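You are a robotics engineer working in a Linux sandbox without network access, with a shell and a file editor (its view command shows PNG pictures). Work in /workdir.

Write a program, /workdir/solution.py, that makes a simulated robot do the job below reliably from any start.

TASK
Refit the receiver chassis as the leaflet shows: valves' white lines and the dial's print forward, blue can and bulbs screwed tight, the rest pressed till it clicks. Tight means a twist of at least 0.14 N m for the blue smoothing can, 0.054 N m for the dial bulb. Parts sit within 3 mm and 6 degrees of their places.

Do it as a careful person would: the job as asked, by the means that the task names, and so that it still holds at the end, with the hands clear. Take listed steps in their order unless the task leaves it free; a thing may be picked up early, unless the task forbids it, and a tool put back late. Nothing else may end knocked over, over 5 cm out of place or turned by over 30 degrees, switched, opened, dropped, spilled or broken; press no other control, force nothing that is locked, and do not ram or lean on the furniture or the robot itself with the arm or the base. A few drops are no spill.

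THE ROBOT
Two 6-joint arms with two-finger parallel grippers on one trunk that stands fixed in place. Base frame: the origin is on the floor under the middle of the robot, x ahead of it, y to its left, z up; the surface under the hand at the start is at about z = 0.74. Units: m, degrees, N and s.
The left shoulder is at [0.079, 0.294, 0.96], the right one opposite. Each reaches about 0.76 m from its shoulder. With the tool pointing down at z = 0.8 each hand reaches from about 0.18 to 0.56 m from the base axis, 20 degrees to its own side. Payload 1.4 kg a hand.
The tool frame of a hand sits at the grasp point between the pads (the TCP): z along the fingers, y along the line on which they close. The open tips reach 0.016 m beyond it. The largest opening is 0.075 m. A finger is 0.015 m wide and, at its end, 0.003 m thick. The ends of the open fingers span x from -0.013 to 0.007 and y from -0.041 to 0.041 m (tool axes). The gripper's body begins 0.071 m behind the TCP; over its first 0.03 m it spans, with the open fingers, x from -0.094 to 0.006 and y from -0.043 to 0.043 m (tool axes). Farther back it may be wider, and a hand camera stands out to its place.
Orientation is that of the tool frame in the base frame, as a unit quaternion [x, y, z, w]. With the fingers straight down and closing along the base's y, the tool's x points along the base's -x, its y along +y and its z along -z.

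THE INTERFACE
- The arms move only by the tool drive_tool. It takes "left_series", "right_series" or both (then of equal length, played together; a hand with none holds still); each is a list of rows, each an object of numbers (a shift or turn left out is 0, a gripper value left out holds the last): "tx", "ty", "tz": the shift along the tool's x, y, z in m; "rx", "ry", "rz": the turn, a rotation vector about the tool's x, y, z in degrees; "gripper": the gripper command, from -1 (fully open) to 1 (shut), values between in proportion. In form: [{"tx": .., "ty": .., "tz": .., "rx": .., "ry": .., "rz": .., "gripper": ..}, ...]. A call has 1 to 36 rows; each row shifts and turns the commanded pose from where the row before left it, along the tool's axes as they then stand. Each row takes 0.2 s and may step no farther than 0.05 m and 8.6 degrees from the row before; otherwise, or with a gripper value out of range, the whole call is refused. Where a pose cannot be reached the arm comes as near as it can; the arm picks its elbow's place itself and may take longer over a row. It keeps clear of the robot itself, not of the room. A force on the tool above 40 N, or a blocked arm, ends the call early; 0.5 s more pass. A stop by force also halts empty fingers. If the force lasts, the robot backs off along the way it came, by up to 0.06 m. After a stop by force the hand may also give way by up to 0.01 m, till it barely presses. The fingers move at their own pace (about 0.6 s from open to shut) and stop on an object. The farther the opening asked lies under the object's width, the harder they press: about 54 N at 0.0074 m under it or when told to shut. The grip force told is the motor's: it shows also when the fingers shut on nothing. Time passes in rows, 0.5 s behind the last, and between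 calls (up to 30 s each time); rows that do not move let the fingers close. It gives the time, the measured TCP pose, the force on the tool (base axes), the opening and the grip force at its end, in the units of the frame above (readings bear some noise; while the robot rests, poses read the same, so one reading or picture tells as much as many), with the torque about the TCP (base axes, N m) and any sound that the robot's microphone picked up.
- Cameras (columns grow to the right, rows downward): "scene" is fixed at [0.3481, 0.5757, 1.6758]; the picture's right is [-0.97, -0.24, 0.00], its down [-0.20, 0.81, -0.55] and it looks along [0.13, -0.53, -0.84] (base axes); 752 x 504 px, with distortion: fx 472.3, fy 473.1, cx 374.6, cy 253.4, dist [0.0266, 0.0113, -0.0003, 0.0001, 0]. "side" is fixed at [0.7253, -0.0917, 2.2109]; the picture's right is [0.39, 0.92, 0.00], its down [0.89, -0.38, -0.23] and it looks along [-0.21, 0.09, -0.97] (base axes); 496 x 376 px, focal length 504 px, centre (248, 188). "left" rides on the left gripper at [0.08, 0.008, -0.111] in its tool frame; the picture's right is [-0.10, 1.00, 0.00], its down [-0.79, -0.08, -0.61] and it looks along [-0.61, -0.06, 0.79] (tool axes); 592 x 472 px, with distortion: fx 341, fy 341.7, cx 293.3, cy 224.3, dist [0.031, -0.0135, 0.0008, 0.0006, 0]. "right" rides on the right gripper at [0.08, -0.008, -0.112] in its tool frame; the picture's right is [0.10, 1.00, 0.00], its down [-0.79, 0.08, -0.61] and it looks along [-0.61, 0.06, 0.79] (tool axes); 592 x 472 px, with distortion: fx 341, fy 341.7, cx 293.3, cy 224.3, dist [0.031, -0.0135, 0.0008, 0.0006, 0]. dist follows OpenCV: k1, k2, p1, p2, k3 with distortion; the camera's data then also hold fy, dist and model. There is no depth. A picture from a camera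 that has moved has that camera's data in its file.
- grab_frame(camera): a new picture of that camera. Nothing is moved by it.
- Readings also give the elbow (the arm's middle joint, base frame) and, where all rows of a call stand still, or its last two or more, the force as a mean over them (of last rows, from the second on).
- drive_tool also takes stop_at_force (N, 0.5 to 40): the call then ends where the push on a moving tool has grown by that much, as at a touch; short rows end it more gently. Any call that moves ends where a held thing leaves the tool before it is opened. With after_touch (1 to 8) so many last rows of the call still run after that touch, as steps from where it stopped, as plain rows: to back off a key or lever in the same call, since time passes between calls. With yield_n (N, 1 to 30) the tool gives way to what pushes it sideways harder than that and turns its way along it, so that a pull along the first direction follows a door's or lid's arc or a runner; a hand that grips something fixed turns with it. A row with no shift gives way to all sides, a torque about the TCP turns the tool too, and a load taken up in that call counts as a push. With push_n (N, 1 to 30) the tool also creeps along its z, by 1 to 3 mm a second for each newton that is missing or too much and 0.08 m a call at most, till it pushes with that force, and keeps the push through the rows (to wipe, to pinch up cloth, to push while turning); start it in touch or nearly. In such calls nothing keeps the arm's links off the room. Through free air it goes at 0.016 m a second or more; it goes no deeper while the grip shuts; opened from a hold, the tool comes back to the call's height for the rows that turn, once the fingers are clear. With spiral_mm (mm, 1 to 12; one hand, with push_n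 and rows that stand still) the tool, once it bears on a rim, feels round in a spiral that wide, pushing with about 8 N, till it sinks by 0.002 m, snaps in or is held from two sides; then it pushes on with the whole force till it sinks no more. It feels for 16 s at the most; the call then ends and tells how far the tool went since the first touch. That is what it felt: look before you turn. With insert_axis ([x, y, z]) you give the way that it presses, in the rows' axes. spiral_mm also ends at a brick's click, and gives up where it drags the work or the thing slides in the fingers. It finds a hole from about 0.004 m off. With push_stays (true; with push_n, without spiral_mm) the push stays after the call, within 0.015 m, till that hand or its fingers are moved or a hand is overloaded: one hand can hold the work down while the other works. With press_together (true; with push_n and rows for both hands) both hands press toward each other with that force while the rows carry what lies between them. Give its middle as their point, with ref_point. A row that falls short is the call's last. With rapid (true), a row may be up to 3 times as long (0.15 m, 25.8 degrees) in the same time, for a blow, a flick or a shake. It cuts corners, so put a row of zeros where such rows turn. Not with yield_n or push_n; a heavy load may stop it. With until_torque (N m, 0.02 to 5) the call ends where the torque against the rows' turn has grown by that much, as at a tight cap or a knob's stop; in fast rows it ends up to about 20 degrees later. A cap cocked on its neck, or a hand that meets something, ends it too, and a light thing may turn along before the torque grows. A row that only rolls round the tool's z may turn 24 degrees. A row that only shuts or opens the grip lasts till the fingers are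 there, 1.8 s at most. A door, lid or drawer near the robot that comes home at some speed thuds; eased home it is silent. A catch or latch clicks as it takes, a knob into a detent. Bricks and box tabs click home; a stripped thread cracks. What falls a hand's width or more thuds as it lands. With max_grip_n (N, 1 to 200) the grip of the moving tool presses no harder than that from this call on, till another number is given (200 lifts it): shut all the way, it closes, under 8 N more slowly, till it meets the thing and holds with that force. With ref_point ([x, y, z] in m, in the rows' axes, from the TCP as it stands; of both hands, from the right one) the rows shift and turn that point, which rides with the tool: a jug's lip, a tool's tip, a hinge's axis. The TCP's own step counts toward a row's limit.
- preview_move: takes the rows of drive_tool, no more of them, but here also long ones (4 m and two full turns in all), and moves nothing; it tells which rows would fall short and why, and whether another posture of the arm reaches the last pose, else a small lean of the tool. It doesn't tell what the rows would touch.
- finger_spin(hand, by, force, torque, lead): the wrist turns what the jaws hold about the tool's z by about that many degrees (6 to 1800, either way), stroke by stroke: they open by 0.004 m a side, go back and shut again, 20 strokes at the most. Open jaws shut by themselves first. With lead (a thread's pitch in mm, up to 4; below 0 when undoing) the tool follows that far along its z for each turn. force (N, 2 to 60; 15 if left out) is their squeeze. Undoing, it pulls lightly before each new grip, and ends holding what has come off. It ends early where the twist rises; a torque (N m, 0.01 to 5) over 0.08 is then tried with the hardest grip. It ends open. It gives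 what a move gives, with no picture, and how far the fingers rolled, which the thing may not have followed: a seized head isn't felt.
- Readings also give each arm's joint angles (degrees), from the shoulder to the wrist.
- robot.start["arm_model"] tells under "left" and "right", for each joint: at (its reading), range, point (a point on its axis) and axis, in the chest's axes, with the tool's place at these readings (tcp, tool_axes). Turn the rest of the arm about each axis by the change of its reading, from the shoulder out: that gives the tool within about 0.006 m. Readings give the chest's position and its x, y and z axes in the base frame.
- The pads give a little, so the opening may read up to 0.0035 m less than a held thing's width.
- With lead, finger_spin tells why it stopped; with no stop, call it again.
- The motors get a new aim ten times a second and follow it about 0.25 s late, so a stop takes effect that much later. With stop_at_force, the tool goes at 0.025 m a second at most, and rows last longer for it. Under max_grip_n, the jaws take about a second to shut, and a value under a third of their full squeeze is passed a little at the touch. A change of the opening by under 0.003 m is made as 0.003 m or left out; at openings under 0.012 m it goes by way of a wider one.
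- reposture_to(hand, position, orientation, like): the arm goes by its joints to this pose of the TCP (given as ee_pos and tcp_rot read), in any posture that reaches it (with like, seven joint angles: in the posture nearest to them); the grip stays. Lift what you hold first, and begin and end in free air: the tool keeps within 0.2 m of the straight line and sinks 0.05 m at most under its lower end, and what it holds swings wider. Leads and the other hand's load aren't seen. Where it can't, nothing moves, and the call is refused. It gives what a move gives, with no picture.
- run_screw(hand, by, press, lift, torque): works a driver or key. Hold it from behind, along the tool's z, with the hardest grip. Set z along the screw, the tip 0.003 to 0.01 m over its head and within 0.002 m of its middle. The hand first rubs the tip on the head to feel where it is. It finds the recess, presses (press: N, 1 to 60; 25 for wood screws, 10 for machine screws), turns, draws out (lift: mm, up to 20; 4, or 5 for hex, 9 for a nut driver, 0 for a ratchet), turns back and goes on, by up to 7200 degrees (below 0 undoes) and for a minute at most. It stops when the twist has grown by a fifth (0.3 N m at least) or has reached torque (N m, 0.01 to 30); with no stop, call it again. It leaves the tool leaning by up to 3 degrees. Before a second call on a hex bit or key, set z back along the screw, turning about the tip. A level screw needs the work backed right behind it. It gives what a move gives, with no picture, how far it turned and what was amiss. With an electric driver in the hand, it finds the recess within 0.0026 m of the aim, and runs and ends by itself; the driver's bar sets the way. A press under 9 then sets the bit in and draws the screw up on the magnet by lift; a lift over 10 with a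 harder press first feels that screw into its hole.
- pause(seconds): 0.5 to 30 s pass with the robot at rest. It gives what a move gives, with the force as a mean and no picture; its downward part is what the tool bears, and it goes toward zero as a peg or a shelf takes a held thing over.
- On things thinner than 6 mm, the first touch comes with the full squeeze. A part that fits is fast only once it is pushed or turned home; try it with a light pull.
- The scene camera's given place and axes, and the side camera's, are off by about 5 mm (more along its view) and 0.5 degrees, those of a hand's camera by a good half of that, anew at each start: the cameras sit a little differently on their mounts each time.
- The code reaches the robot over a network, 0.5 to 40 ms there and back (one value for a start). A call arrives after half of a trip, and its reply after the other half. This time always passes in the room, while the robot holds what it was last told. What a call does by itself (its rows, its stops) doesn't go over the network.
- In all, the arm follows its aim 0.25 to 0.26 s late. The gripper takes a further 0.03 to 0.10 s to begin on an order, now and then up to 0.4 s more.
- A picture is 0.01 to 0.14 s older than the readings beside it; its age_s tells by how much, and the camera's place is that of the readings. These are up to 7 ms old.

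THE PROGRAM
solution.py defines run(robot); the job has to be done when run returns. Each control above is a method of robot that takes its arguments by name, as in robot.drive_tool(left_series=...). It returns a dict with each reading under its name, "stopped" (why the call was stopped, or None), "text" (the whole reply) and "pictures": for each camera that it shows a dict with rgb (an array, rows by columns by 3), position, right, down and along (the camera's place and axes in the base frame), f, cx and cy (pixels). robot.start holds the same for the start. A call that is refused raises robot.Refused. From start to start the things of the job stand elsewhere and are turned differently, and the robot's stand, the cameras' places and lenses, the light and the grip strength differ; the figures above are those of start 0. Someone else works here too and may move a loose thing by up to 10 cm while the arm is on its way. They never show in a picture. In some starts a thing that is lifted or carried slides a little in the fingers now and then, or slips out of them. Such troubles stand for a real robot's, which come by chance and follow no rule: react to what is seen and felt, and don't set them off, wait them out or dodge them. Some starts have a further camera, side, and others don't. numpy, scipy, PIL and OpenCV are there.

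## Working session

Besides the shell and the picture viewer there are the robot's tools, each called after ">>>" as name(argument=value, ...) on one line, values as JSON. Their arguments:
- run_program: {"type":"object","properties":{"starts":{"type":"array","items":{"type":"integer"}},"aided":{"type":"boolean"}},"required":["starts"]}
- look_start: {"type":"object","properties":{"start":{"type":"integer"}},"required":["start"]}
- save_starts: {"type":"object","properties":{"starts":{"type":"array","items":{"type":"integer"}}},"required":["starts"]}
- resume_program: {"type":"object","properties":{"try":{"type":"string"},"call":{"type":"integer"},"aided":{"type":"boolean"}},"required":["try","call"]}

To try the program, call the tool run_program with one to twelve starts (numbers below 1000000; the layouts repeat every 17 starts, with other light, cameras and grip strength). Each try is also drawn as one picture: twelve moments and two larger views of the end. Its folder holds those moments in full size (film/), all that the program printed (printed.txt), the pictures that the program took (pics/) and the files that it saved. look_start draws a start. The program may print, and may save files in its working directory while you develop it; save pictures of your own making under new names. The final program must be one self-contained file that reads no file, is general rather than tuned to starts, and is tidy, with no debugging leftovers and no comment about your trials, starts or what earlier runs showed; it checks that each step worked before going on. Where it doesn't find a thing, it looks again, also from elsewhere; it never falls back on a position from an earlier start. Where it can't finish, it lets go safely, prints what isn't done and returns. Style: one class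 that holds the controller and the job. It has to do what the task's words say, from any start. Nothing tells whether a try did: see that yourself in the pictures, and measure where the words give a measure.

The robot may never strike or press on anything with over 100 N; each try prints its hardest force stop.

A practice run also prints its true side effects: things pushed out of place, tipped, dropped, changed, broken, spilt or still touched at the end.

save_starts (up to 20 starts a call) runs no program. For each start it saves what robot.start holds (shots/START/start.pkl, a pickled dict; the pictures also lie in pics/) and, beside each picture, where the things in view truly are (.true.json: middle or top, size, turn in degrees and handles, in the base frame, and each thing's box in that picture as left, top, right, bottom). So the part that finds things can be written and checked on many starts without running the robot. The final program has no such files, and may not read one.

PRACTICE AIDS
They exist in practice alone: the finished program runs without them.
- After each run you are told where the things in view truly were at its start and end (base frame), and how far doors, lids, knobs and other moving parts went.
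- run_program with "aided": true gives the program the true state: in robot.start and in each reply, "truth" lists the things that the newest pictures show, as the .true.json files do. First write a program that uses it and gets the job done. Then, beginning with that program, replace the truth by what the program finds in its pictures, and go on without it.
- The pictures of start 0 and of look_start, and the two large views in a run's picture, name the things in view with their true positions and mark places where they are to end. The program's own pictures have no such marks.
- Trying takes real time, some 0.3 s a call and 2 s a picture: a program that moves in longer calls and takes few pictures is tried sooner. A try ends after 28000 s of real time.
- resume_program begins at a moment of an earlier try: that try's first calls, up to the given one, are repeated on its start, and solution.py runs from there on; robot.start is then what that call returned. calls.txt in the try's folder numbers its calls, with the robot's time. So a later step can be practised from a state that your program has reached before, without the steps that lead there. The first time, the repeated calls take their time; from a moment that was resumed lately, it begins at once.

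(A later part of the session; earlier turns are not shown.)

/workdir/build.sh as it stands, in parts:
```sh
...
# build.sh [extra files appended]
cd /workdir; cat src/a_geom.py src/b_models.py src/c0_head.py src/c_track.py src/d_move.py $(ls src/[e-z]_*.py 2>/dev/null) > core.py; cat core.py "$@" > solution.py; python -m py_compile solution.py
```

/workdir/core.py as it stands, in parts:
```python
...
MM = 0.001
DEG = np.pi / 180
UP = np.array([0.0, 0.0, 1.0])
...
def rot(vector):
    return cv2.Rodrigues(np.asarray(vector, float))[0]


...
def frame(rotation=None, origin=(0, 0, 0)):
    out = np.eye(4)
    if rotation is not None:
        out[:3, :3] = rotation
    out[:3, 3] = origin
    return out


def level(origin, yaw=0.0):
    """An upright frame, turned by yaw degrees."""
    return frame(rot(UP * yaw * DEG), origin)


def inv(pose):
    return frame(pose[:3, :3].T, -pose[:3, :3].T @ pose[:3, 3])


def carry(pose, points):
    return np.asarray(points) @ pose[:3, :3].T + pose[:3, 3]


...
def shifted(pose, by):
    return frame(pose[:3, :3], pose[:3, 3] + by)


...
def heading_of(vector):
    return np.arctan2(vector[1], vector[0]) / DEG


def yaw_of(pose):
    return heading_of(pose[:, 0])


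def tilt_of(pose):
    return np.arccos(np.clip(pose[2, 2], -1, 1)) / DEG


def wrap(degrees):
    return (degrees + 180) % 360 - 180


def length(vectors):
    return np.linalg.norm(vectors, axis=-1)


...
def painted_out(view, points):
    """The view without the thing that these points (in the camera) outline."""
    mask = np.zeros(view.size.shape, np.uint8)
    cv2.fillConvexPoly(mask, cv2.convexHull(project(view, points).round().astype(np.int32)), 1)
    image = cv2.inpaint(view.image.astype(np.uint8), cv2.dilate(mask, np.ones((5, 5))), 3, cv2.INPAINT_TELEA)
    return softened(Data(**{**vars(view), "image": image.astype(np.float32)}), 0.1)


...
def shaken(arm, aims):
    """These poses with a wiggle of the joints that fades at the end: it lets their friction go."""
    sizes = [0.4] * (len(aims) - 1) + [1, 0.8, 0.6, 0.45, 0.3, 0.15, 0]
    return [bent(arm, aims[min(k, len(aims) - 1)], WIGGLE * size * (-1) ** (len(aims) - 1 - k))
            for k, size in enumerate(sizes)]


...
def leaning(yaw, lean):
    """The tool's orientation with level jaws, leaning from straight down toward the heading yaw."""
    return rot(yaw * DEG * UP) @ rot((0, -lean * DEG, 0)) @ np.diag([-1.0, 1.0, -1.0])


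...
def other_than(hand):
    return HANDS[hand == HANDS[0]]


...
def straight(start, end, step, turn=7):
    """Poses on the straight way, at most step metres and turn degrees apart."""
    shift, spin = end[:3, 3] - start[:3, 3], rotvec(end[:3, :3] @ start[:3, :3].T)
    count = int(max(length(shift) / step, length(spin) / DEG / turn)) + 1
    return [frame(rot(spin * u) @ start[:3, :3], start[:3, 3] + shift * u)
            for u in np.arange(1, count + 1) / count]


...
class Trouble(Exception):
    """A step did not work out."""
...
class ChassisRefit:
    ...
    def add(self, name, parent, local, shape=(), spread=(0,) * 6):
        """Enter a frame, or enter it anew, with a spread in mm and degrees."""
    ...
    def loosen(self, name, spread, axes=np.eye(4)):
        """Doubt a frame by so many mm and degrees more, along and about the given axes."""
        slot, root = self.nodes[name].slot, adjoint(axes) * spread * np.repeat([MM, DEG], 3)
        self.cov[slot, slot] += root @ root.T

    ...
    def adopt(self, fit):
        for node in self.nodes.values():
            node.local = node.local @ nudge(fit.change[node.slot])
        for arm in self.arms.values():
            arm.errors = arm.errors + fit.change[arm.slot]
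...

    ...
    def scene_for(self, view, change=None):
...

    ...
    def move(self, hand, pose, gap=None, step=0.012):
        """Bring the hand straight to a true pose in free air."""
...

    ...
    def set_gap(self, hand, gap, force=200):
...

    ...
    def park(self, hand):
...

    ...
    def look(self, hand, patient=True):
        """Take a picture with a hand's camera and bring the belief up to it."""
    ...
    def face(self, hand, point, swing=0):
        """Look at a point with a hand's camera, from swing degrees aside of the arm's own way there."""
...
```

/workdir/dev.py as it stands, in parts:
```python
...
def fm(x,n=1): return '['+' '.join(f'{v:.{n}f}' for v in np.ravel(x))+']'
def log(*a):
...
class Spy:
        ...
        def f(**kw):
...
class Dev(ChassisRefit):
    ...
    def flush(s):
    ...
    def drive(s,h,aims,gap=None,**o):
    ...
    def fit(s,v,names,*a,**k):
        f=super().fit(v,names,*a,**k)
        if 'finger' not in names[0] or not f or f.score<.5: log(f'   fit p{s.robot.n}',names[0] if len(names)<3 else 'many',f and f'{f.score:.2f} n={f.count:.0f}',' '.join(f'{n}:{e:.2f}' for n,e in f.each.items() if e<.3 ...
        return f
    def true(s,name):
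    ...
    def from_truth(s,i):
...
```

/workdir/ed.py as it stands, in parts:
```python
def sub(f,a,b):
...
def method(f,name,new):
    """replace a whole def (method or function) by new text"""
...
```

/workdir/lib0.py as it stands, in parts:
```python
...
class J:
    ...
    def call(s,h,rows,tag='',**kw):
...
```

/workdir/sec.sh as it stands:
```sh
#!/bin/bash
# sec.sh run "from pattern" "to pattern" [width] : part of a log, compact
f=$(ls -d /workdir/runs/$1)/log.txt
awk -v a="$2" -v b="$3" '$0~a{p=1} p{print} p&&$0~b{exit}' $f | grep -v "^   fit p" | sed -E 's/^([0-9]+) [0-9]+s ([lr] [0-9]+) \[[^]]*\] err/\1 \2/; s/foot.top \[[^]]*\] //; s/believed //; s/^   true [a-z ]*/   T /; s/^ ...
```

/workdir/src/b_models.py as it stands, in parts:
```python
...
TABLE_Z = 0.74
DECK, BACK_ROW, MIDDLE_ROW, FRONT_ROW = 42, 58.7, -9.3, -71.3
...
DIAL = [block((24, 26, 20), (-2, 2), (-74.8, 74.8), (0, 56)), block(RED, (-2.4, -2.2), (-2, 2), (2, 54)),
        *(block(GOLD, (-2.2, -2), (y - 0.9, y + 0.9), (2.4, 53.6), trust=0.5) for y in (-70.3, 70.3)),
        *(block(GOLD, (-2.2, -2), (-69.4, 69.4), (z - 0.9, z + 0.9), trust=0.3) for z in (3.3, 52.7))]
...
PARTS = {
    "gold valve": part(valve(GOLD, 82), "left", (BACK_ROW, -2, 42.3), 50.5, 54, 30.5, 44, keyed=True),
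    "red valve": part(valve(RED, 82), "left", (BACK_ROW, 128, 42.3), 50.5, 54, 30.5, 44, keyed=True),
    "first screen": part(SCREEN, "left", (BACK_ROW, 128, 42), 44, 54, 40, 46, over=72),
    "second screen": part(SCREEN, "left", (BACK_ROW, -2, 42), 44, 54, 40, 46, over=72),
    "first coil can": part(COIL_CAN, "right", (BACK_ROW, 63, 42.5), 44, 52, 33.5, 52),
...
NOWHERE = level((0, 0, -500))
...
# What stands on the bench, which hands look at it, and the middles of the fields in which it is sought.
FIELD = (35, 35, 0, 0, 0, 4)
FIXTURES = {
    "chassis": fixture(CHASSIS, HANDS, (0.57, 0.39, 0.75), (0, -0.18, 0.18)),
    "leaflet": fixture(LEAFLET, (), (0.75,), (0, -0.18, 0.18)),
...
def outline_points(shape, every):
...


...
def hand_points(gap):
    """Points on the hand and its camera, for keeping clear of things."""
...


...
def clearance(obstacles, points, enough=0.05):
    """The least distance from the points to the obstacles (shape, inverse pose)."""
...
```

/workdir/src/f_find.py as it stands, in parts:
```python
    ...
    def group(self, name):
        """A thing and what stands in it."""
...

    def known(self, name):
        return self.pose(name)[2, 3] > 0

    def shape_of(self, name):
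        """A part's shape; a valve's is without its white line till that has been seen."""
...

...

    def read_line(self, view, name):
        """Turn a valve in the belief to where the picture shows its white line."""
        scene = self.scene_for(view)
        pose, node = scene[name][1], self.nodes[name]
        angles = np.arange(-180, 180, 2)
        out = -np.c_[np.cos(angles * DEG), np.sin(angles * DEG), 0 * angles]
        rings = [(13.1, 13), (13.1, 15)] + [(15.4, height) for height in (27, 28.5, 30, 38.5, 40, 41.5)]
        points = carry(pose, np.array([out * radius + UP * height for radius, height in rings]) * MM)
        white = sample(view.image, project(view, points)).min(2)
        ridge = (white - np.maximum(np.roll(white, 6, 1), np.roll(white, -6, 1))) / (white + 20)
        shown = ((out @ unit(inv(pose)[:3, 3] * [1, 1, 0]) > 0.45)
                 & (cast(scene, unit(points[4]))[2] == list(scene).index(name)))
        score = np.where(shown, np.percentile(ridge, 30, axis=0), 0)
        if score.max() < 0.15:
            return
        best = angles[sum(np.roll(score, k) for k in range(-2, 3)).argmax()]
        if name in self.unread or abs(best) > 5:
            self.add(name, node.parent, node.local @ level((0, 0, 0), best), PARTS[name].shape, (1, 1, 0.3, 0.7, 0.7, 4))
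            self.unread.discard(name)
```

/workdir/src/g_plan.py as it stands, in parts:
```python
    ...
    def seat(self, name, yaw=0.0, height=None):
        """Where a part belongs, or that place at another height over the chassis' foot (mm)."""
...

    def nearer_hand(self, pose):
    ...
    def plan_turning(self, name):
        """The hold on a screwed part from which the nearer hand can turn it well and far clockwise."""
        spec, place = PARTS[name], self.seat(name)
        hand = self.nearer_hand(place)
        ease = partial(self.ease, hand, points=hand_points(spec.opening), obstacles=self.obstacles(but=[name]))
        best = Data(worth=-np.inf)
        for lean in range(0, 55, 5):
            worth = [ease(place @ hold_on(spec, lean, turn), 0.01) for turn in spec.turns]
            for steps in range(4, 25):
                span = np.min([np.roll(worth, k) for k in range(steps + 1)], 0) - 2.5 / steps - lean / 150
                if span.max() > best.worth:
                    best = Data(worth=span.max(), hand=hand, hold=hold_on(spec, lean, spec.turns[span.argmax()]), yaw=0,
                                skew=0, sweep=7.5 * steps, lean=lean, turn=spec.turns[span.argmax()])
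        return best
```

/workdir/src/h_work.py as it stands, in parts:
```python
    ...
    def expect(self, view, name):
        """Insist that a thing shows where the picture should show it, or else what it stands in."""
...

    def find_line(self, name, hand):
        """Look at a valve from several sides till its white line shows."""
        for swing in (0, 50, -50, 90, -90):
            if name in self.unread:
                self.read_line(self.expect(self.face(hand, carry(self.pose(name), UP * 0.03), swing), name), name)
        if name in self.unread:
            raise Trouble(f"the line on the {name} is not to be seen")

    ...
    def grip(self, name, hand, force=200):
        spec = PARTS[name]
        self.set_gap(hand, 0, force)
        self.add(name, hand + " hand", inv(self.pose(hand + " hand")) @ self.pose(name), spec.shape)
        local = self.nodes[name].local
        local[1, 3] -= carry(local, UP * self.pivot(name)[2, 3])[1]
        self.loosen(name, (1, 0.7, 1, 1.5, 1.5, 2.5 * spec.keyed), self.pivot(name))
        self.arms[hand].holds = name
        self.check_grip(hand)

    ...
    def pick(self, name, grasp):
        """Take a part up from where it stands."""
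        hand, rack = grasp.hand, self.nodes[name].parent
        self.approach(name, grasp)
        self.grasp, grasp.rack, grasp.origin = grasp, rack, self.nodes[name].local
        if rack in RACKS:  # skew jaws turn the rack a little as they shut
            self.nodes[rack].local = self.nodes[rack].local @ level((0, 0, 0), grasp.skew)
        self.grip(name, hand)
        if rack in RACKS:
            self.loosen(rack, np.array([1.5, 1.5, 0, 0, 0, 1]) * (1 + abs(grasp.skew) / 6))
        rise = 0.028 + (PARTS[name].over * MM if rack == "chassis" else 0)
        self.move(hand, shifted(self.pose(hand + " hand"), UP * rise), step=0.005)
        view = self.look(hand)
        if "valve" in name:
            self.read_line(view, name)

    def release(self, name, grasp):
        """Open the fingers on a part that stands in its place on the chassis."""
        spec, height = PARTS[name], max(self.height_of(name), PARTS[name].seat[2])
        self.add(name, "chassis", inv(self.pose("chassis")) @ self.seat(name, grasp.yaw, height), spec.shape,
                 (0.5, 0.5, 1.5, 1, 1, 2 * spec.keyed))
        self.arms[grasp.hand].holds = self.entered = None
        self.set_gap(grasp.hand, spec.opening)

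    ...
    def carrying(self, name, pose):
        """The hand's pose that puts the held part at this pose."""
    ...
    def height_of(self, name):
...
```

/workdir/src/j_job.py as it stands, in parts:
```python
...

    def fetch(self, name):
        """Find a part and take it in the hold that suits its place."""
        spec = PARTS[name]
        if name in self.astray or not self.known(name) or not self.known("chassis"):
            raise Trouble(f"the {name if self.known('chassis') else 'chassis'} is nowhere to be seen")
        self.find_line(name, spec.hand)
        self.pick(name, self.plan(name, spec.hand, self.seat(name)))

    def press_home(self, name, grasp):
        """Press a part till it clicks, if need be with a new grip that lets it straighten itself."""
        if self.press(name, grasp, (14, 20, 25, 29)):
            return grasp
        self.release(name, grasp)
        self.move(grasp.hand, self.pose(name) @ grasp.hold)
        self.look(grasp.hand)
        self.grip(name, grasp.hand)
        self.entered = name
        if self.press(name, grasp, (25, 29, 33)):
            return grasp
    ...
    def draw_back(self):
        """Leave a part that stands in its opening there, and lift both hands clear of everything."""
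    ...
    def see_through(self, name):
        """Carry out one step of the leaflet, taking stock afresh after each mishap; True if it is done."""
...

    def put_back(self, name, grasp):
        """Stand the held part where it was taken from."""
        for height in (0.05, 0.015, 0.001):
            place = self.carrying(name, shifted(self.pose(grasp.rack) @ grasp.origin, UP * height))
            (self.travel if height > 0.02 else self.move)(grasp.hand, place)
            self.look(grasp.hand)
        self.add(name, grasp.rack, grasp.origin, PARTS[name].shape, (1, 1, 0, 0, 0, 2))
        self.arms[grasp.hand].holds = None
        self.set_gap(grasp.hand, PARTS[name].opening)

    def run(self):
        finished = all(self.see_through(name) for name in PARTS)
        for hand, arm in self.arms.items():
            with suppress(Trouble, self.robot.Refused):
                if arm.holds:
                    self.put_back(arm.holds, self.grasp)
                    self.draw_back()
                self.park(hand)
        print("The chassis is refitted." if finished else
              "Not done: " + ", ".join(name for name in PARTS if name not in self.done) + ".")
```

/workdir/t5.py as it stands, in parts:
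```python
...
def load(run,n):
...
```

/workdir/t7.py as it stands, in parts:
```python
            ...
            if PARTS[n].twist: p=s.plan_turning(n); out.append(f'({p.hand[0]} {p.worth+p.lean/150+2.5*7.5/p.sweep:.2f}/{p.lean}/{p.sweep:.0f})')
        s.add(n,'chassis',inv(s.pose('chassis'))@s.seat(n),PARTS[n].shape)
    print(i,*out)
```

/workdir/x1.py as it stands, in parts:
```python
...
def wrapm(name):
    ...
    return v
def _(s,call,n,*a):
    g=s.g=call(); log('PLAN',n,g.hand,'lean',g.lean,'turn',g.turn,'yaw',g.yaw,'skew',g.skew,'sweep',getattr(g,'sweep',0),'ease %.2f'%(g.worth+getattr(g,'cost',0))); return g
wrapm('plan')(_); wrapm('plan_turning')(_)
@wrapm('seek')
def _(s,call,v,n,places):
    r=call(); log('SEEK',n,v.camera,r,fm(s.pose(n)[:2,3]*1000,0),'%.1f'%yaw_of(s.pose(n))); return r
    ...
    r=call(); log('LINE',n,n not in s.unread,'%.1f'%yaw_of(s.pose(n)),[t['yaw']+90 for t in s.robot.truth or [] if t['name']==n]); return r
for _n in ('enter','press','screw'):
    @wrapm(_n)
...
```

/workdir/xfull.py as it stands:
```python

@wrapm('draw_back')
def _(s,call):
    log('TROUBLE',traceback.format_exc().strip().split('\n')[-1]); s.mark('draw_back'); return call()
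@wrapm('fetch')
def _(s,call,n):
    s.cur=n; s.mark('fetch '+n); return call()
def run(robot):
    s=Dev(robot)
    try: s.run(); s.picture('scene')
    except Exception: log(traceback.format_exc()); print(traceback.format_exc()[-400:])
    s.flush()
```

>>> run_program(starts=[9,11,12,13,14], aided=true)

```text
start 9: the program ran to its end; ended at 1249 s after 563 calls; force stops 1, the hardest at 40 N; side effects: none; picture: runs/030_start9/film.png
truly, at the start (base frame, m): receiver chassis middle [0.563, 0.0, 0.784], turned -89.0 degrees; black dial glass middle [0.569, -0.406, 0.774], turned -162.0 degrees; red valve middle [0.484, 0.235, 0.787], turned -70.0 degrees; gold valve middle [0.42, 0.241, 0.787], turned -130.0 degrees; grey valve middle [0.49, 0.3, 0.783], turned -85.0 degrees; glass valve middle [0.553, 0.294, 0.792], turned -110.0 degrees; black valve middle [0.547, 0.229, 0.789], turned -55.0 degrees; cream tuning drum middle [0.426, 0.306, 0.758], turned -95.0 degrees; copper coil can middle [0.616, -0.221, 0.779], turned -87.0 degrees; silver valve screen middle [0.429, 0.38, 0.771], turned -69.0 degrees; copper coil can middle [0.62, -0.287, 0.779], turned -87.0 degrees; silver valve screen middle [0.689, 0.247, 0.771], turned -87.0 degrees; blue smoothing can middle [0.556, -0.29, 0.781], turned -87.0 degrees; green voltage plug middle [0.553, -0.224, 0.758], turned -87.0 degrees; dial bulb middle [0.489, -0.227, 0.761], turned -87.0 degrees; dial bulb middle [0.492, -0.293, 0.761], turned -87.0 degrees
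truly, at the end (base frame, m): receiver chassis middle [0.563, 0.0, 0.784], turned -89.0 degrees; black dial glass middle [0.499, -0.001, 0.81], turned -89.0 degrees; red valve middle [0.63, 0.129, 0.823], turned -90.0 degrees; gold valve middle [0.631, -0.001, 0.823], turned -89.0 degrees; grey valve middle [0.563, 0.062, 0.819], turned -89.0 degrees; glass valve middle [0.563, -0.002, 0.828], turned -89.0 degrees; black valve middle [0.564, -0.066, 0.825], turned -88.0 degrees; cream tuning drum middle [0.562, 0.128, 0.823], turned -105.0 degrees; copper coil can middle [0.63, 0.064, 0.816], turned -60.0 degrees; silver valve screen middle [0.63, 0.129, 0.813], turned -97.0 degrees; copper coil can middle [0.632, -0.066, 0.816], turned -67.0 degrees; silver valve screen middle [0.631, -0.001, 0.813], turned -50.0 degrees; blue smoothing can middle [0.565, -0.13, 0.818], turned -74.0 degrees; green voltage plug middle [0.503, -0.143, 0.796], turned -82.0 degrees; dial bulb middle [0.5, 0.101, 0.812], turned -62.0 degrees; dial bulb middle [0.503, -0.103, 0.812], turned -67.0 degrees
At the first screen: the first screen is not where it was.
The chassis is refitted.

start 11: the program ran to its end; ended at 1317 s after 588 calls; force stops 1, the hardest at 40 N; side effects: none; picture: runs/030_start11/film.png
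truly, at the start (base frame, m): receiver chassis middle [0.595, -0.001, 0.784], turned -92.0 degrees; black dial glass middle [0.616, -0.39, 0.774], turned -171.0 degrees; red valve middle [0.478, 0.234, 0.787], turned -63.0 degrees; gold valve middle [0.414, 0.231, 0.787], turned -123.0 degrees; grey valve middle [0.475, 0.3, 0.783], turned -78.0 degrees; glass valve middle [0.539, 0.302, 0.792], turned -103.0 degrees; black valve middle [0.542, 0.236, 0.789], turned -48.0 degrees; cream tuning drum middle [0.411, 0.297, 0.758], turned -88.0 degrees; copper coil can middle [0.641, -0.219, 0.779], turned -82.0 degrees; silver valve screen middle [0.406, 0.387, 0.771], turned -77.0 degrees; copper coil can middle [0.65, -0.284, 0.779], turned -82.0 degrees; silver valve screen middle [0.685, 0.282, 0.771], turned -80.0 degrees; blue smoothing can middle [0.587, -0.294, 0.781], turned -82.0 degrees; green voltage plug middle [0.577, -0.228, 0.758], turned -82.0 degrees; dial bulb middle [0.514, -0.238, 0.761], turned -82.0 degrees; dial bulb middle [0.524, -0.303, 0.761], turned -82.0 degrees
truly, at the end (base frame, m): receiver chassis middle [0.594, -0.001, 0.784], turned -92.0 degrees; black dial glass middle [0.53, 0.001, 0.81], turned -92.0 degrees; red valve middle [0.666, 0.126, 0.823], turned -92.0 degrees; gold valve middle [0.662, -0.004, 0.823], turned -92.0 degrees; grey valve middle [0.596, 0.061, 0.819], turned -91.0 degrees; glass valve middle [0.594, -0.003, 0.828], turned -91.0 degrees; black valve middle [0.592, -0.066, 0.825], turned -92.0 degrees; cream tuning drum middle [0.598, 0.127, 0.823], turned -107.0 degrees; copper coil can middle [0.664, 0.06, 0.816], turned -55.0 degrees; silver valve screen middle [0.666, 0.125, 0.813], turned -109.0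 degrees; copper coil can middle [0.66, -0.07, 0.816], turned -61.0 degrees; silver valve screen middle [0.662, -0.005, 0.813], turned -59.0 degrees; blue smoothing can middle [0.591, -0.13, 0.818], turned -61.0 degrees; green voltage plug middle [0.528, -0.141, 0.796], turned -69.0 degrees; dial bulb middle [0.536, 0.103, 0.812], turned -47.0 degrees; dial bulb middle [0.529, -0.101, 0.812], turned -61.0 degrees
The chassis is refitted.

start 12: the program ran to its end; ended at 1265 s after 552 calls; force stops 0; side effects: none; picture: runs/030_start12/film.png
truly, at the start (base frame, m): receiver chassis middle [0.594, -0.003, 0.784], turned -93.0 degrees; black dial glass middle [0.549, -0.388, 0.774], turned -147.0 degrees; red valve middle [0.504, 0.234, 0.787], turned -64.0 degrees; gold valve middle [0.44, 0.233, 0.787], turned -124.0 degrees; grey valve middle [0.504, 0.3, 0.783], turned -79.0 degrees; glass valve middle [0.568, 0.301, 0.792], turned -104.0 degrees; black valve middle [0.568, 0.235, 0.789], turned -49.0 degrees; cream tuning drum middle [0.44, 0.299, 0.758], turned -89.0 degrees; copper coil can middle [0.628, -0.225, 0.779], turned -89.0 degrees; silver valve screen middle [0.492, 0.402, 0.771], turned -79.0 degrees; copper coil can middle [0.629, -0.29, 0.779], turned -89.0 degrees; silver valve screen middle [0.648, 0.257, 0.771], turned -120.0 degrees; blue smoothing can middle [0.565, -0.292, 0.781], turned -89.0 degrees; green voltage plug middle [0.564, -0.226, 0.758], turned -89.0 degrees; dial bulb middle [0.5, -0.227, 0.761], turned -89.0 degrees; dial bulb middle [0.501, -0.293, 0.761], turned -89.0 degrees
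truly, at the end (base frame, m): receiver chassis middle [0.594, -0.003, 0.784], turned -93.0 degrees; black dial glass middle [0.53, 0.0, 0.81], turned -93.0 degrees; red valve middle [0.669, 0.122, 0.823], turned -94.0 degrees; gold valve middle [0.661, -0.008, 0.823], turned -93.0 degrees; grey valve middle [0.598, 0.059, 0.819], turned -94.0 degrees; glass valve middle [0.594, -0.005, 0.828], turned -93.0 degrees; black valve middle [0.59, -0.068, 0.825], turned -93.0 degrees; cream tuning drum middle [0.601, 0.125, 0.823], turned -108.0 degrees; copper coil can middle [0.665, 0.057, 0.816], turned -64.0 degrees; silver valve screen middle [0.669, 0.121, 0.813], turned -112.0 degrees; copper coil can middle [0.658, -0.073, 0.816], turned -71.0 degrees; silver valve screen middle [0.662, -0.008, 0.813], turned -94.0 degrees; blue smoothing can middle [0.587, -0.132, 0.818], turned -71.0 degrees; green voltage plug middle [0.524, -0.141, 0.796], turned -81.0 degrees; dial bulb middle [0.538, 0.103, 0.812], turned -56.0 degrees; dial bulb middle [0.526, -0.101, 0.812], turned -64.0 degrees
The chassis is refitted.

start 13: the program ran to its end; ended at 1227 s after 533 calls; force stops 0; side effects: none; picture: runs/030_start13/film.png
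truly, at the start (base frame, m): receiver chassis middle [0.554, -0.007, 0.784], turned -92.0 degrees; black dial glass middle [0.423, -0.4, 0.774], turned -174.0 degrees; red valve middle [0.452, 0.22, 0.787], turned -58.0 degrees; gold valve middle [0.388, 0.212, 0.787], turned -118.0 degrees; grey valve middle [0.443, 0.286, 0.783], turned -73.0 degrees; glass valve middle [0.507, 0.294, 0.792], turned -98.0 degrees; black valve middle [0.515, 0.229, 0.789], turned -43.0 degrees; cream tuning drum middle [0.38, 0.278, 0.758], turned -83.0 degrees; copper coil can middle [0.574, -0.225, 0.779], turned -84.0 degrees; silver valve screen middle [0.478, 0.399, 0.771], turned -114.0 degrees; copper coil can middle [0.581, -0.291, 0.779], turned -84.0 degrees; silver valve screen middle [0.682, 0.31, 0.771], turned -80.0 degrees; blue smoothing can middle [0.518, -0.297, 0.781], turned -84.0 degrees; green voltage plug middle [0.511, -0.232, 0.758], turned -84.0 degrees; dial bulb middle [0.447, -0.238, 0.761], turned -84.0 degrees; dial bulb middle [0.454, -0.304, 0.761], turned -84.0 degrees
truly, at the end (base frame, m): receiver chassis middle [0.554, -0.008, 0.784], turned -92.0 degrees; black dial glass middle [0.49, -0.007, 0.81], turned -92.0 degrees; red valve middle [0.625, 0.119, 0.823], turned -92.0 degrees; gold valve middle [0.622, -0.011, 0.823], turned -92.0 degrees; grey valve middle [0.556, 0.054, 0.819], turned -92.0 degrees; glass valve middle [0.554, -0.01, 0.828], turned -91.0 degrees; black valve middle [0.552, -0.073, 0.825], turned -91.0 degrees; cream tuning drum middle [0.557, 0.12, 0.823], turned -92.0 degrees; copper coil can middle [0.624, 0.054, 0.816], turned -67.0 degrees; silver valve screen middle [0.625, 0.119, 0.813], turned -140.0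 degrees; copper coil can middle [0.62, -0.076, 0.816], turned -61.0 degrees; silver valve screen middle [0.622, -0.011, 0.813], turned -95.0 degrees; blue smoothing can middle [0.55, -0.137, 0.818], turned -70.0 degrees; green voltage plug middle [0.488, -0.148, 0.796], turned -84.0 degrees; dial bulb middle [0.495, 0.096, 0.812], turned -47.0 degrees; dial bulb middle [0.489, -0.108, 0.812], turned -61.0 degrees
The chassis is refitted.

start 14: the program ran to its end; ended at 275 s after 137 calls; force stops 0; side effects: none; picture: runs/030_start14/film.png
truly, at the start (base frame, m): receiver chassis middle [0.534, 0.003, 0.784], turned -90.0 degrees; black dial glass middle [0.528, -0.386, 0.774], turned -161.0 degrees; red valve middle [0.576, 0.231, 0.787], turned -72.0 degrees; gold valve middle [0.512, 0.239, 0.787], turned -132.0 degrees; grey valve middle [0.584, 0.296, 0.783], turned -87.0 degrees; glass valve middle [0.647, 0.288, 0.792], turned -112.0 degrees; black valve middle [0.639, 0.223, 0.789], turned -57.0 degrees; cream tuning drum middle [0.52, 0.304, 0.758], turned -97.0 degrees; copper coil can middle [0.531, -0.237, 0.779], turned -92.0 degrees; silver valve screen middle [0.422, 0.293, 0.771], turned -71.0 degrees; copper coil can middle [0.529, -0.303, 0.779], turned -92.0 degrees; silver valve screen middle [0.709, 0.397, 0.771], turned -75.0 degrees; blue smoothing can middle [0.465, -0.302, 0.781], turned -92.0 degrees; green voltage plug middle [0.467, -0.236, 0.758], turned -92.0 degrees; dial bulb middle [0.403, -0.234, 0.761], turned -92.0 degrees; dial bulb middle [0.401, -0.3, 0.761], turned -92.0 degrees
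truly, at the end (base frame, m): receiver chassis middle [0.534, 0.003, 0.784], turned -90.0 degrees; black dial glass middle [0.528, -0.386, 0.774], turned -161.0 degrees; red valve middle [0.602, 0.131, 0.823], turned -90.0 degrees; gold valve middle [0.602, 0.001, 0.823], turned -91.0 degrees; grey valve middle [0.584, 0.296, 0.783], turned -87.0 degrees; glass valve middle [0.647, 0.288, 0.792], turned -112.0 degrees; black valve middle [0.639, 0.223, 0.789], turned -57.0 degrees; cream tuning drum middle [0.52, 0.304, 0.758], turned -97.0 degrees; copper coil can middle [0.577, -0.237, 0.765], turned -91.0 degrees; silver valve screen middle [0.602, 0.131, 0.813], turned -86.0 degrees; copper coil can middle [0.529, -0.303, 0.779], turned -91.0 degrees; silver valve screen middle [0.602, 0.001, 0.813], turned -114.0 degrees; blue smoothing can middle [0.465, -0.302, 0.781], turned -91.0 degrees; green voltage plug middle [0.466, -0.236, 0.758], turned -91.0 degrees; dial bulb middle [0.402, -0.234, 0.761], turned -91.0 degrees; dial bulb middle [0.401, -0.3, 0.761], turned -91.0 degrees
At the first coil can: the first coil can is not in the fingers.
At the first coil can: the first coil can is nowhere to be seen.
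At the first coil can: the first coil can is nowhere to be seen.
At the first coil can: the first coil can is nowhere to be seen.
At the first coil can: the first coil can is nowhere to be seen.
At the first coil can: the first coil can is nowhere to be seen.
Not done: first coil can, second coil can, black valve, glass valve, grey valve, blue can, tuning drum, voltage plug, first bulb, second bulb, dial glass.
```

```bash
cd /workdir; grep -n "STOP\|TROUBLE\|SLID\|IMPAT" runs/030_start*/log.txt | cut -c10-190 | head -12; python tq.py 030 | cut -c1-60,88-; ./sec.sh 030_start14 "fetch first coil" "draw_back" 190; python tr.py 030_start9 0 100 screen;  python tr.py 030_start14 100 137 coil
```

```text
start11/log.txt:635:STOP heard: snap stops so far: 1, the hardest at 40 N stopped in row 10 (left hand): the force on the tool passed its limit at 40 N (the readings are from after 
start14/log.txt:336:STOP stopped in row 5 (right hand): the held thing left the tool; the commanded pose is now the measured one
start14/log.txt:338:TROUBLE <run_path>.Trouble: the first coil can is not in the fingers
start14/log.txt:349:TROUBLE <run_path>.Trouble: the first coil can is nowhere to be seen
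start14/log.txt:359:TROUBLE <run_path>.Trouble: the first coil can is nowhere to be seen
start14/log.txt:369:TROUBLE <run_path>.Trouble: the first coil can is nowhere to be seen
start14/log.txt:379:TROUBLE <run_path>.Trouble: the first coil can is nowhere to be seen
start14/log.txt:389:TROUBLE <run_path>.Trouble: the first coil can is nowhere to be seen
start9/log.txt:233:STOP heard: snap stops so far: 1, the hardest at 40 N stopped in row 9 (left hand): the force on the tool passed its limit at 40 N (the readings are from after th
start9/log.txt:248:TROUBLE <run_path>.Trouble: the first screen is not where it was
start11 blue can 75 yaw 29 -> ('29', '0.783') .04 .07 .00 .020 .59
start11 first bulb 150 yaw 44 -> ('43', '0.796') .03 .01 .0202 -.01 .19
start11 second bulb 127 yaw 30 -> ('29', '0.796') .03 .07 .0 .01 .11 .20
start12 blue can 82 yaw 19 -> ('19', '0.783') .05 .03 .08 .027 .36
start12 first bulb 127 yaw 32 -> ('34', '0.796') .03 -.01 .003 .03 .26
start12 second bulb 127 yaw 27 -> ('26', '0.796') -.03 .02 -0 .11 .15 .26
start13 blue can 90 yaw 21 -> ('20', '0.783') .05 .07 .02 .022 .58
start13 first bulb 180 yaw 43 -> ('42', '0.796') .03 .02 .1002 .06 .27
start13 second bulb 172 yaw 30 -> ('29', '0.796') .02 .03 .0.05 .15 .22
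start9 blue can 82 yaw 16 -> ('16', '0.783') .01 .02 .04 .021 .55
start9 first bulb 180 yaw 28 -> ('28', '0.796') .00 .01 .06 03 -.01 .30
start9 second bulb 180 yaw 24 -> ('23', '0.796') .04 .02 .03.01 .02 .48
=== fetch first coil can (call 103)
PLAN first coil can right lean 55 turn 7.5 yaw 22 skew 0 sweep 0 ease .97
104 l 30 z979.1 [-1.1 -.1 -1.3 -.1 .2 -.1] F [0 -0 0] [-.04 .02 -.02] gap 53.7 .1  
105 r 17 z840.9 [-.4 -.7 -1.1 -.1 .1 -.1] F [-2 1 -1] [.02 -.05 .00] gap 46.9 .0  
 p106r first coil can .53 in hand [36.8 2.5 34.4]
107 r 11 z789.9 [0 -.7 -.6 -.4 -.1 -.2] F [-1 1 -1] [.00 -.01 -.01] gap 46.9 .1  
 p108r first coil can .60 in hand [-3.7 1.2 4.1]
109 r 1 z789.7 [.3 -1.3 -.6 -.2 -.1 .0] F [0 -1 -0] [.00 .03 -.03] gap 32.6 51.0  
110 r 12 z816.1 [-1.1 -.5 -2.4 -.3 .5 .2] F [-0 -0 -0] [.01 .01 .03] gap 32.6 51.1  
 p111r off [-73.0 -303.0] h 32.1 tilt .2 ch .46 held .55 
 T [530 -237 805] yaw -1 tilt 1 | [537.4 -236.7 805.1] yaw -.7 tilt .2 
=== enter first coil can (call 111)
STOP stopped in row 5 (right hand): the held thing left the tool; the commanded pose is now the measured one
113 r 29 z898.6 [-70.9 -301.5 34.1 -.5 .4 -23.7] F [1 0 0] [-.03 .02 .02] gap .0 34.4  
TROUBLE <run_path>.Trouble: the first coil can is not in the fingers
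=== draw_back (call 113)
3 silver valve screen [0.429, 0.38, 0.771] 21.0 0 [0.74, 0.802]
3 silver valve screen [0.689, 0.247, 0.771] 3.0 0 [0.74, 0.802]
68 silver valve screen [0.501, 0.406, 0.771] 22.0 0 [0.74, 0.802]
83 silver valve screen [0.5, 0.407, 0.798] 22.0 0 [0.767, 0.829]
83 silver valve screen [0.689, 0.247, 0.771] 3.0 0 [0.74, 0.802]
85 silver valve screen [0.629, 0.13, 0.92] -7.0 1 [0.889, 0.951]
87 silver valve screen [0.629, 0.129, 0.888] -7.0 0 [0.857, 0.919]
87 silver valve screen [0.689, 0.247, 0.771] 3.0 0 [0.74, 0.802]
89 silver valve screen [0.629, 0.13, 0.83] -7.0 0 [0.799, 0.861]
91 silver valve screen [0.629, 0.129, 0.814] -7.0 0 [0.783, 0.846]
91 silver valve screen [0.689, 0.247, 0.771] 3.0 0 [0.74, 0.802]
96 silver valve screen [0.63, 0.129, 0.813] -7.0 0 [0.782, 0.844]
103 copper coil can [0.531, -0.237, 0.779] -2.0 0 [0.746, 0.812]
103 copper coil can [0.529, -0.303, 0.779] -2.0 0 [0.746, 0.812]
111 copper coil can [0.53, -0.237, 0.805] -1.0 1 [0.772, 0.838]
111 copper coil can [0.529, -0.303, 0.779] -1.0 0 [0.746, 0.812]
117 copper coil can [0.577, -0.237, 0.765] -1.0 109 [0.736, 0.795]
```

```bash
cd /workdir && cp -r src src_030 && python - <<'E'
from ed import *
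method('src/b_models.py','hold_on','''
def hold_on(spec, lean, turn, back=0, shallow=0):
    """The tool's pose against a part that it holds, so many mm short of its middle and nearer the tips."""
    pads = level(UP * spec.grip * MM, turn) @ frame(leaning(0, lean), (-back * MM, 0, 0))
    return pads @ level(np.array([4, 0, -spec.pad - shallow]) * MM)


def middle_of(shape):
    return UP * outline_points(shape, 4)[:, 2].max() / 2


def resting(shape, spot, tilt, yaw):
    """The pose of a thing that rests with its middle over a spot, its top tilted toward the heading yaw."""
    pose = level((0, 0, 0), yaw) @ frame(rot((0, tilt * DEG, 0))) @ level(-middle_of(shape))
    return shifted(pose, spot - UP * carry(pose, outline_points(shape, 4))[:, 2].min())
''')
sub('src/b_models.py','''FIELD = (35, 35, 0, 0, 0, 4)
''','''FIELD = (35, 35, 0, 0, 0, 4)
POSTURES = [(0, 0), (180, 0), *itertools.product((90, 70, 110), range(0, 360, 18))]
''')
method('src/f_find.py','seek','''
    def middle(self, name):
        return carry(self.pose(name), middle_of(self.nodes[name].shape))

    def sightings(self, view, name, places, spread):
        """Whatever in the picture looks like the thing, in the fields around these places, the best first."""
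        node, kept, found = self.nodes[name], self.cov.copy(), []
        for twin, (shape, pose) in self.scene_for(view).items():
            if shape is node.shape and twin != name and self.known(twin) and pose[2, 3] > 0.05:
                view = painted_out(view, carry(pose, outline_points(shape, 3)))
        for place in places:
            self.add(name, None, place, node.shape)
            self.loosen(name, spread, inv(place) @ level(self.middle(name)))
            fit = self.fit(view, self.group(name), spacing=3)
            if fit and fit.score > max(0.4, 0.25 + 1.9 / fit.count ** 0.5):
                fit.worth = (fit.score - 0.25) * fit.count ** 0.5
                fit.node, fit.pose = self.nodes[name], self.pose(name, fit.change)
                found.append(fit)
                if spread is FIELD and fit.score > 0.58 and fit.worth > 4:
                    break
        self.nodes[name], self.cov = node, kept
        return sorted(found, key=lambda fit: -fit.worth)

    def seek(self, view, name, places, spread=FIELD):
        """Believe the best sighting of a thing; True if there is one."""
        for fit in self.sightings(view, name, places, spread)[:1]:
            self.nodes[name] = fit.node
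            self.adopt(fit)
            self.loosen(name, np.minimum(spread, (2, 2, 2, 1, 1, 1)))
            return True
        return False
''')
sub('src/f_find.py','''    def read_line(self''','''    def hunt(self, name):
        """Find a part that has fallen or been put elsewhere, however it lies, from where it was last outward."""
        if "valve" in name:
            self.unread.add(name)
        shape, last = self.shape_of(name), self.pose(name)[:2, 3]
        fields = sorted(itertools.product((0.32, 0.5, 0.68), np.linspace(-0.36, 0.36, 5)), key=lambda xy: length(xy - last))
        for xy in [last] * self.known(name) + fields:
            field = np.r_[xy, TABLE_Z + 0.015]
            hand = self.nearer_hand(level(field))
            self.add(name, None, NOWHERE, shape)
            self.park(other_than(hand))
            places = [resting(shape, field, *posture) for posture in POSTURES]
            found = self.sightings(self.face(hand, field), name, places, (35, 35, 15, 5, 5, 5))
            obstacles = self.obstacles(but=[name])
            poses = [fit.pose for fit in found if clearance(obstacles, carry(fit.pose, [middle_of(shape)])) > -0.004]
            for _ in range(2):
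                near = [length(carry(pose, middle_of(shape)) - carry(poses[0], middle_of(shape))) < 0.035 for pose in poses]
                if poses and self.make_sure(hand, name, list(itertools.compress(poses, near))[:5]):
                    return self.astray.discard(name)
                poses = [pose for pose, tried in zip(poses, near) if not tried]
        raise Trouble(f"the {name} is nowhere to be seen")

    def make_sure(self, hand, name, poses):
        """Look from two more sides at what may be the part in one of these poses; True if it is."""
        point = carry(poses[0], middle_of(self.nodes[name].shape))
        if (self.seek(self.face(hand, point, 40), name, poses, (7, 7, 7, 5, 5, 5))
                and self.face(hand, self.middle(name), -40).seen.get(name, 0) > 0.38):
            return True
        self.add(name, None, NOWHERE, self.nodes[name].shape)
        return False

    def read_line(self''')
sub('src/f_find.py',"return self.pose(name)[2, 3] > 0","return bool(self.pose(name)[2, 3] > 0)")
method('src/g_plan.py','plan','''
    def plan(self, name, hand, goal, keyed, rise):
        """The most upright hold on a part that suits both where it is and where it goes."""
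        spec, source = PARTS[name], self.pose(name)
        ease = partial(self.ease, hand, points=hand_points(spec.opening), obstacles=self.obstacles(but=[name]))
        turns, lying = np.array(spec.turns), tilt_of(source) > 25
        leans = sorted(range(-130, 135, 5), key=abs) if lying else range(0, 75, 5)
        best = Data(worth=-np.inf, ease=-np.inf)
        for lean, skew, back in itertools.product(leans, (0,) if lying else spec.skews, spec.backs):
            cost = abs(lean) / 150 + abs(skew) / 70 + back / 200
            if best.worth > 1 - cost:
                continue
            holds = [hold_on(spec, lean, turn, back, 3 * lying) for turn in turns]
            taking = np.array([ease(source @ level((0, 0, 0), skew) @ hold, 0.04) for hold in holds])
            if taking.max() - cost < best.worth:
                continue
            putting = np.array([ease(goal @ hold, rise) for hold in holds])
            hidden = np.maximum(np.abs(turns) - 45, 0) / 150 * ("valve" in name)  # its line should face the camera
            take, put = ((np.minimum(taking, putting) - hidden).argmax(),) * 2 if keyed else (taking.argmax(), putting.argmax())
            least = min(taking[take], putting[put])
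            if least - cost - keyed * hidden[take] > best.worth:
                best = Data(worth=least - cost - keyed * hidden[take], ease=least, hand=hand, hold=holds[take],
                            yaw=turns[put] - turns[take], skew=skew)
        return best

    def plan_fitting(self, name):
        """The best hold that takes a part straight to its place."""
        spec = PARTS[name]
        plan = partial(self.plan, name, goal=self.seat(name), keyed=spec.keyed, rise=(spec.rim + spec.over - spec.seat[2] + 10) * MM)
        own = plan(spec.hand)
        return own if own.ease > 0.1 else max(own, plan(other_than(spec.hand)), key=lambda grasp: grasp.ease)

    def plan_changing(self, name):
        """A hold that brings an awkward part to a free spot on the mat near the robot: standing, with
        its line the right way if that can be done, or else lying so that it can be stood up next."""
        spec, pose = PARTS[name], self.pose(name)
        shoulder, obstacles = self.arms[spec.hand].points[0], self.obstacles(but=[name, "bench"])
        spots = [np.array([x, y * np.sign(shoulder[1]), TABLE_Z]) for x, y in ((0.32, 0.05), (0.3, 0.13), (0.32, -0.05))]
        spots.sort(key=lambda spot: -clearance(obstacles, spot[None], 0.07))
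        keyed = spec.keyed and tilt_of(pose) < 25
        turn = 170 if name in self.unread else wrap(heading_of(spots[0] - shoulder) + 25 - yaw_of(pose))
        goals = [level(spot, yaw_of(pose) + turn * share) for share in ((1, 0.6, 0.3) if keyed else (0,)) for spot in spots[:2]]
        if tilt_of(pose) > 25:
            goals += [resting(spec.shape, spots[0], 90, heading_of(spots[0] - shoulder) + aside) for aside in (0, 50, -50, 100, -100)]
        best = Data(ease=0)
        for goal in goals:
            grasp = self.plan(name, self.nearer_hand(pose), goal, keyed, 0.03)
            grasp.goal = goal @ level((0, 0, 0), grasp.yaw)
            best = max(best, grasp, key=lambda tried: tried.ease)
            if best.ease > 0.3:
                break
        if best.ease <= 0:
            raise Trouble(f"the {name} lies where the fingers cannot take it")
        return best
''')
sub('src/g_plan.py',"skew=0, sweep=7.5 * steps, lean=lean, turn=spec.turns[span.argmax()])","skew=0, sweep=7.5 * steps)")
method('src/h_work.py','find_line','''
    def find_line(self, name):
        """Look at a standing valve from several sides till its white line shows."""
        hand = self.nearer_hand(self.pose(name))
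        for swing in (0, 50, -50, 90, -90):
            if name in self.unread and tilt_of(self.pose(name)) < 25:
                self.park(other_than(hand))
                self.read_line(self.expect(self.face(hand, self.middle(name), swing), name), name)
''')
sub('src/h_work.py','''        rise = 0.028 + (PARTS[name].over * MM if rack == "chassis" else 0)
''','''        rise = 0.028 + PARTS[name].over * MM * (self.height_of(name) > DECK - 10)
''')
method('src/j_job.py','fetch','''
    def fetch(self, name):
        """Find a part and take it in a hold that suits its place, if need be by way of the mat."""
        if not self.known("chassis"):
            raise Trouble("the chassis is nowhere to be seen")
        if name in self.astray or not self.known(name):
            self.hunt(name)
        for _ in range(6):
            self.find_line(name)
            if name not in self.unread:
                grasp = self.plan_fitting(name)
                if grasp.ease > (-0.3 if PARTS[name].shape is DIAL else 0.1):
                    return self.pick(name, grasp)
            grasp = self.plan_changing(name)
            self.pick(name, grasp)
            self.set_down(name, grasp.hand, None, grasp.goal)
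        raise Trouble(f"the {name} cannot be brought into a fitting hold")
''')
s=open('src/j_job.py').read(); a=s.index('    def put_back'); b=s.index('    def run(self)')
s=s[:a]+s[b:]; s=s.replace('''                    self.put_back(arm.holds, self.grasp)
                    self.draw_back()
''','''                    self.set_down(arm.holds, hand, self.grasp.rack, self.grasp.origin)
''');open('src/j_job.py','w').write(s)
sub('src/h_work.py','''    def release(self''','''    def set_down(self, name, hand, parent, local):
        """Put the held part down gently, in a rack or on the mat, and draw back."""
        arm = self.arms[hand]
        for go, height in ((self.travel, 0.04), (self.move, 0.012), (self.move, 0.004)):
            go(hand, self.carrying(name, shifted(self.pose(parent) @ local, UP * height)))
            self.look(hand)
        fall = self.middle(name)[2] - carry(self.pose(parent) @ local, middle_of(PARTS[name].shape))[2]
        self.drive(hand, shaken(arm, straight(arm.aim, shifted(arm.aim, -UP * (fall + 0.004)), 0.002)))
        self.add(name, parent, local, self.shape_of(name), (3, 3, 1, 1, 1, 2))
        arm.holds = None
        self.set_gap(hand, PARTS[name].opening)
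        self.move(hand, shifted(self.pose(hand + " hand"), UP * 0.05))
        self.look(hand)

    def release(self''')
sub('src/h_work.py','''        spec = PARTS[name]
        self.set_gap(hand, 0, force)
        self.add(name, hand + " hand", inv(self.pose(hand + " hand")) @ self.pose(name), spec.shape)''','''        spec = PARTS[name]
        self.set_gap(hand, 0, force)
        self.add(name, hand + " hand", inv(self.pose(hand + " hand")) @ self.pose(name), self.shape_of(name))''')
s=open('x1.py').read()
a=s.index("def _(s,call,n,*a):\n    g=s.g"); b=s.index("@wrapm('seek')")
s=s[:a]+'''for _n in ('plan_fitting','plan_changing','plan_turning'):
    @wrapm(_n)
    def _(s,call,n,_n=_n):
        g=s.g=call(); log('PLAN',n,_n[5:],*descr(g)); return g
def descr(g):
    if not hasattr(g,'hold'): return ['none']
    H=g.hold; lean=np.arctan2(-H[2,0],-H[2,2])/DEG
    return [g.hand,'lean %.0f turn %.0f'%(lean,wrap(heading_of(H[:,1])-90)),'yaw',g.yaw,'skew',g.skew,'sweep',getattr(g,'sweep',0),'ease %.2f'%getattr(g,'ease',g.worth)]+([fm(g.goal[:3,3]*1000,0),'tilt %.0f to %.0f'%(tilt_of(g.goal),heading_of(g.goal[:,2]))] if hasattr(g,'goal') else [])
@wrapm('sightings')
def _(s,call,v,n,places,spread):
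    r=call()
    if spread is not FIELD: log('SIGHT',s.robot.n,*['%s t%.0f/%.0f %.2f/%.0f;'%(fm(carry(f.pose,middle_of(s.nodes[n].shape))*1000,0),tilt_of(f.pose),heading_of(f.pose[:,2]),f.score,f.count) for f in r[:3]])
    return r
@wrapm('make_sure')
def _(s,call,h,n,poses):
    r=call(); log('SURE',r); r and s.true(n); return r
'''+s[b:]
s=s.replace("def _(s,call,v,n,places):","def _(s,call,v,n,places,*a):").replace("('enter','press','screw')","('enter','press','screw','hunt','set_down')")
open('x1.py','w').write(s)
sub('dev.py',"        if 'finger' not in names[0] or not f","        if s.astray&set(names) and len(names)==1: return f\n        if 'finger' not in names[0] or not f")
open('xdrop.py','w').write('''
import random
DROP=[n for n in PARTS if 'dial' not in n and 'drum' not in n]
@wrapm('enter')
def _(s,call,n,g):
    s.armed=n in DROP
    if s.armed: DROP.remove(n)
    return call()
@wrapm('drive')
def _(s,call,h,aims,gap=None,**o):
    if not getattr(s,'armed',0): return call()
    s.armed=False; n=s.arms[h].holds; k=1+int(random.uniform(.05,.55)*(len(aims)-7)); s.drive(h,aims[:k]); log('INJECT',n,k,len(aims),fm(s.pose(n)[:3,3]*1000,0))
    s.set_gap(h,PARTS[n].opening); s.set_gap(h,0); log('NOT DROPPED')
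def run(robot):
    s=Dev(robot); random.seed(int(robot.start['left_ee_pos'][0]*1e4))
    try:
        for n in PARTS:
            if 'dial' in n: continue
            if not s.see_through(n):
                print('FAILED',n)
                for h,a in s.arms.items():
                    if a.holds: s.set_down(a.holds,h,s.grasp.rack,s.grasp.origin)
    except Exception: log(traceback.format_exc()); print(traceback.format_exc()[-400:])
    s.flush()
''')
s=open('t7.py').read()
open('t7.py','w').write(s[:s.index("            t=time")]+"            p=s.plan_fitting(n); out.append(f'{n[:3]}{n.split()[1][:2]} {p.ease:.2f}/'+descr(p)[1][5:].replace(' turn ','/'))\n"+s[s.index("        s.add(n,'chassis'"):])
E
./build.sh dev.py x1.py xfull.py xdrop.py; cat > t18.py <<'E'
from t5 import *
os.chdir('/tmp'); i=int(sys.argv[1]); rng=np.random.default_rng(i)
st=pickle.load(open(f'/workdir/shots/{i}/start.pkl','rb'))
s=Dev(Data(start=st,Refused=Exception)); s.from_truth(i); s.unread=set()
for n in PARTS:
    if n in ('gold valve','second screen','first coil can','grey valve','blue can','voltage plug','first bulb'):
      home=s.pose(n)[:3,3]
      for k in range(2):
        sh=PARTS[n].shape
        while 1:
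            X=resting(sh,np.r_[home[:2]+rng.uniform(-.14,.14,2),TABLE_Z],90,rng.uniform(-180,180))
            if clearance(s.obstacles([n]),carry(X,outline_points(sh,5))+UP*.002)>0: break
        s.add(n,None,X,sh); out=[n,fm(X[:2,3]*1000,0),'%.0f'%heading_of(X[:,2])]; t=time.time()
        if 'valve' in n: s.unread.add(n); s.nodes[n].local=X@level((0,0,0),rng.uniform(0,360))
        try:
            for _ in range(5):
                if tilt_of(s.pose(n))<25: s.unread.discard(n)
                if n not in s.unread:
                    g=s.plan_fitting(n)
                    if g.ease>.1: out+=['| FIT',g.hand[0],descr(g)[1][5:8],'%.2f'%g.ease]; break
                g=s.plan_changing(n); out+=['|',g.hand[0],descr(g)[1][5:9],'%.2f'%g.ease,*descr(g)[-2:]]; s.nodes[n].local=g.goal
        except Trouble as e: out+=['| NO']
        print(*out,'%.0fs'%(time.time()-t),flush=True)
    s.add(n,'chassis',inv(s.pose('chassis'))@s.seat(n),PARTS[n].shape)
E
(python t18.py 8 >/tmp/a.txt 2>&1 & python t18.py 5 >/tmp/b.txt 2>&1; wait); cat /tmp/a.txt /tmp/b.txt
```

```text
gold valve [430 403] -65 | l 65 t 0.33 [320 50 740] tilt 0 to 0 | FIT l 60  0.94 5s
gold valve [420 125] -8 | l 85 t 0.44 [320 50 740] tilt 0 to 0 | FIT r 60  0.85 5s
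second screen [783 371] -88 | NO 9s
second screen [703 366] 53 | NO 9s
first coil can [679 -297] -46 | NO 9s
first coil can [722 -357] 164 | NO 21s
grey valve [645 461] -137 | l -50  0.61 [320 50 740] tilt 0 to 0 | l -0 t 0.91 [320 50 740] tilt 0 to 0 | FIT l 35  1.00 8s
grey valve [543 402] -68 | l 80 t 0.36 [320 50 740] tilt 0 to 0 | l -0 t 0.88 [320 50 740] tilt 0 to 0 | FIT l 35  1.00 9s
blue can [533 -427] 40 | r 90 t 0.02 [295 -74 756] tilt 90 to 44 | FIT r 75  0.85 12s
blue can [372 -306] -35 | NO 12s
voltage plug [517 -357] 78 | FIT r -60 0.43 3s
voltage plug [539 -182] 11 | NO 9s
first bulb [386 -308] -114 | FIT r 75  0.35 3s
first bulb [399 -314] -8 | NO 12s
gold valve [358 129] -42 | l 95 t 0.67 [291 78 755] tilt 90 to -44 | l 70 t 0.76 [320 50 740] tilt 0 to 0 | FIT r 40  0.90 10s
gold valve [361 100] 180 | l -20  0.68 [320 50 740] tilt 0 to 0 | FIT l 40  0.97 3s
second screen [443 355] 171 | l -40  0.92 [320 50 740] tilt 0 to 0 | FIT l 45  1.00 5s
second screen [574 494] -39 | l 130  0.94 [298 71 760] tilt 90 to -44 | FIT r 65  0.33 13s
first coil can [660 -276] -65 | NO 14s
first coil can [641 -231] 2 | r 130  0.89 [296 -73 757] tilt 90 to 44 | FIT l 65  0.37 8s
grey valve [376 412] -48 | l 65 t 0.52 [320 50 740] tilt 0 to 0 | FIT l 25  0.97 4s
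grey valve [454 397] 20 | l 95 t 0.63 [293 76 755] tilt 90 to -44 | l 70 t 0.76 [320 50 740] tilt 0 to 0 | FIT l 25  0.91 7s
blue can [488 -397] 51 | FIT r 80  0.64 2s
blue can [670 -262] 111 | NO 20s
voltage plug [436 -177] 125 | NO 24s
voltage plug [644 -270] -35 | r 125  0.90 [311 -59 751] tilt 90 to 44 | FIT r 70  0.51 7s
first bulb [312 -255] 47 | FIT r 55  0.38 2s
first bulb [380 -241] -154 | FIT r -75 0.51 2s
```

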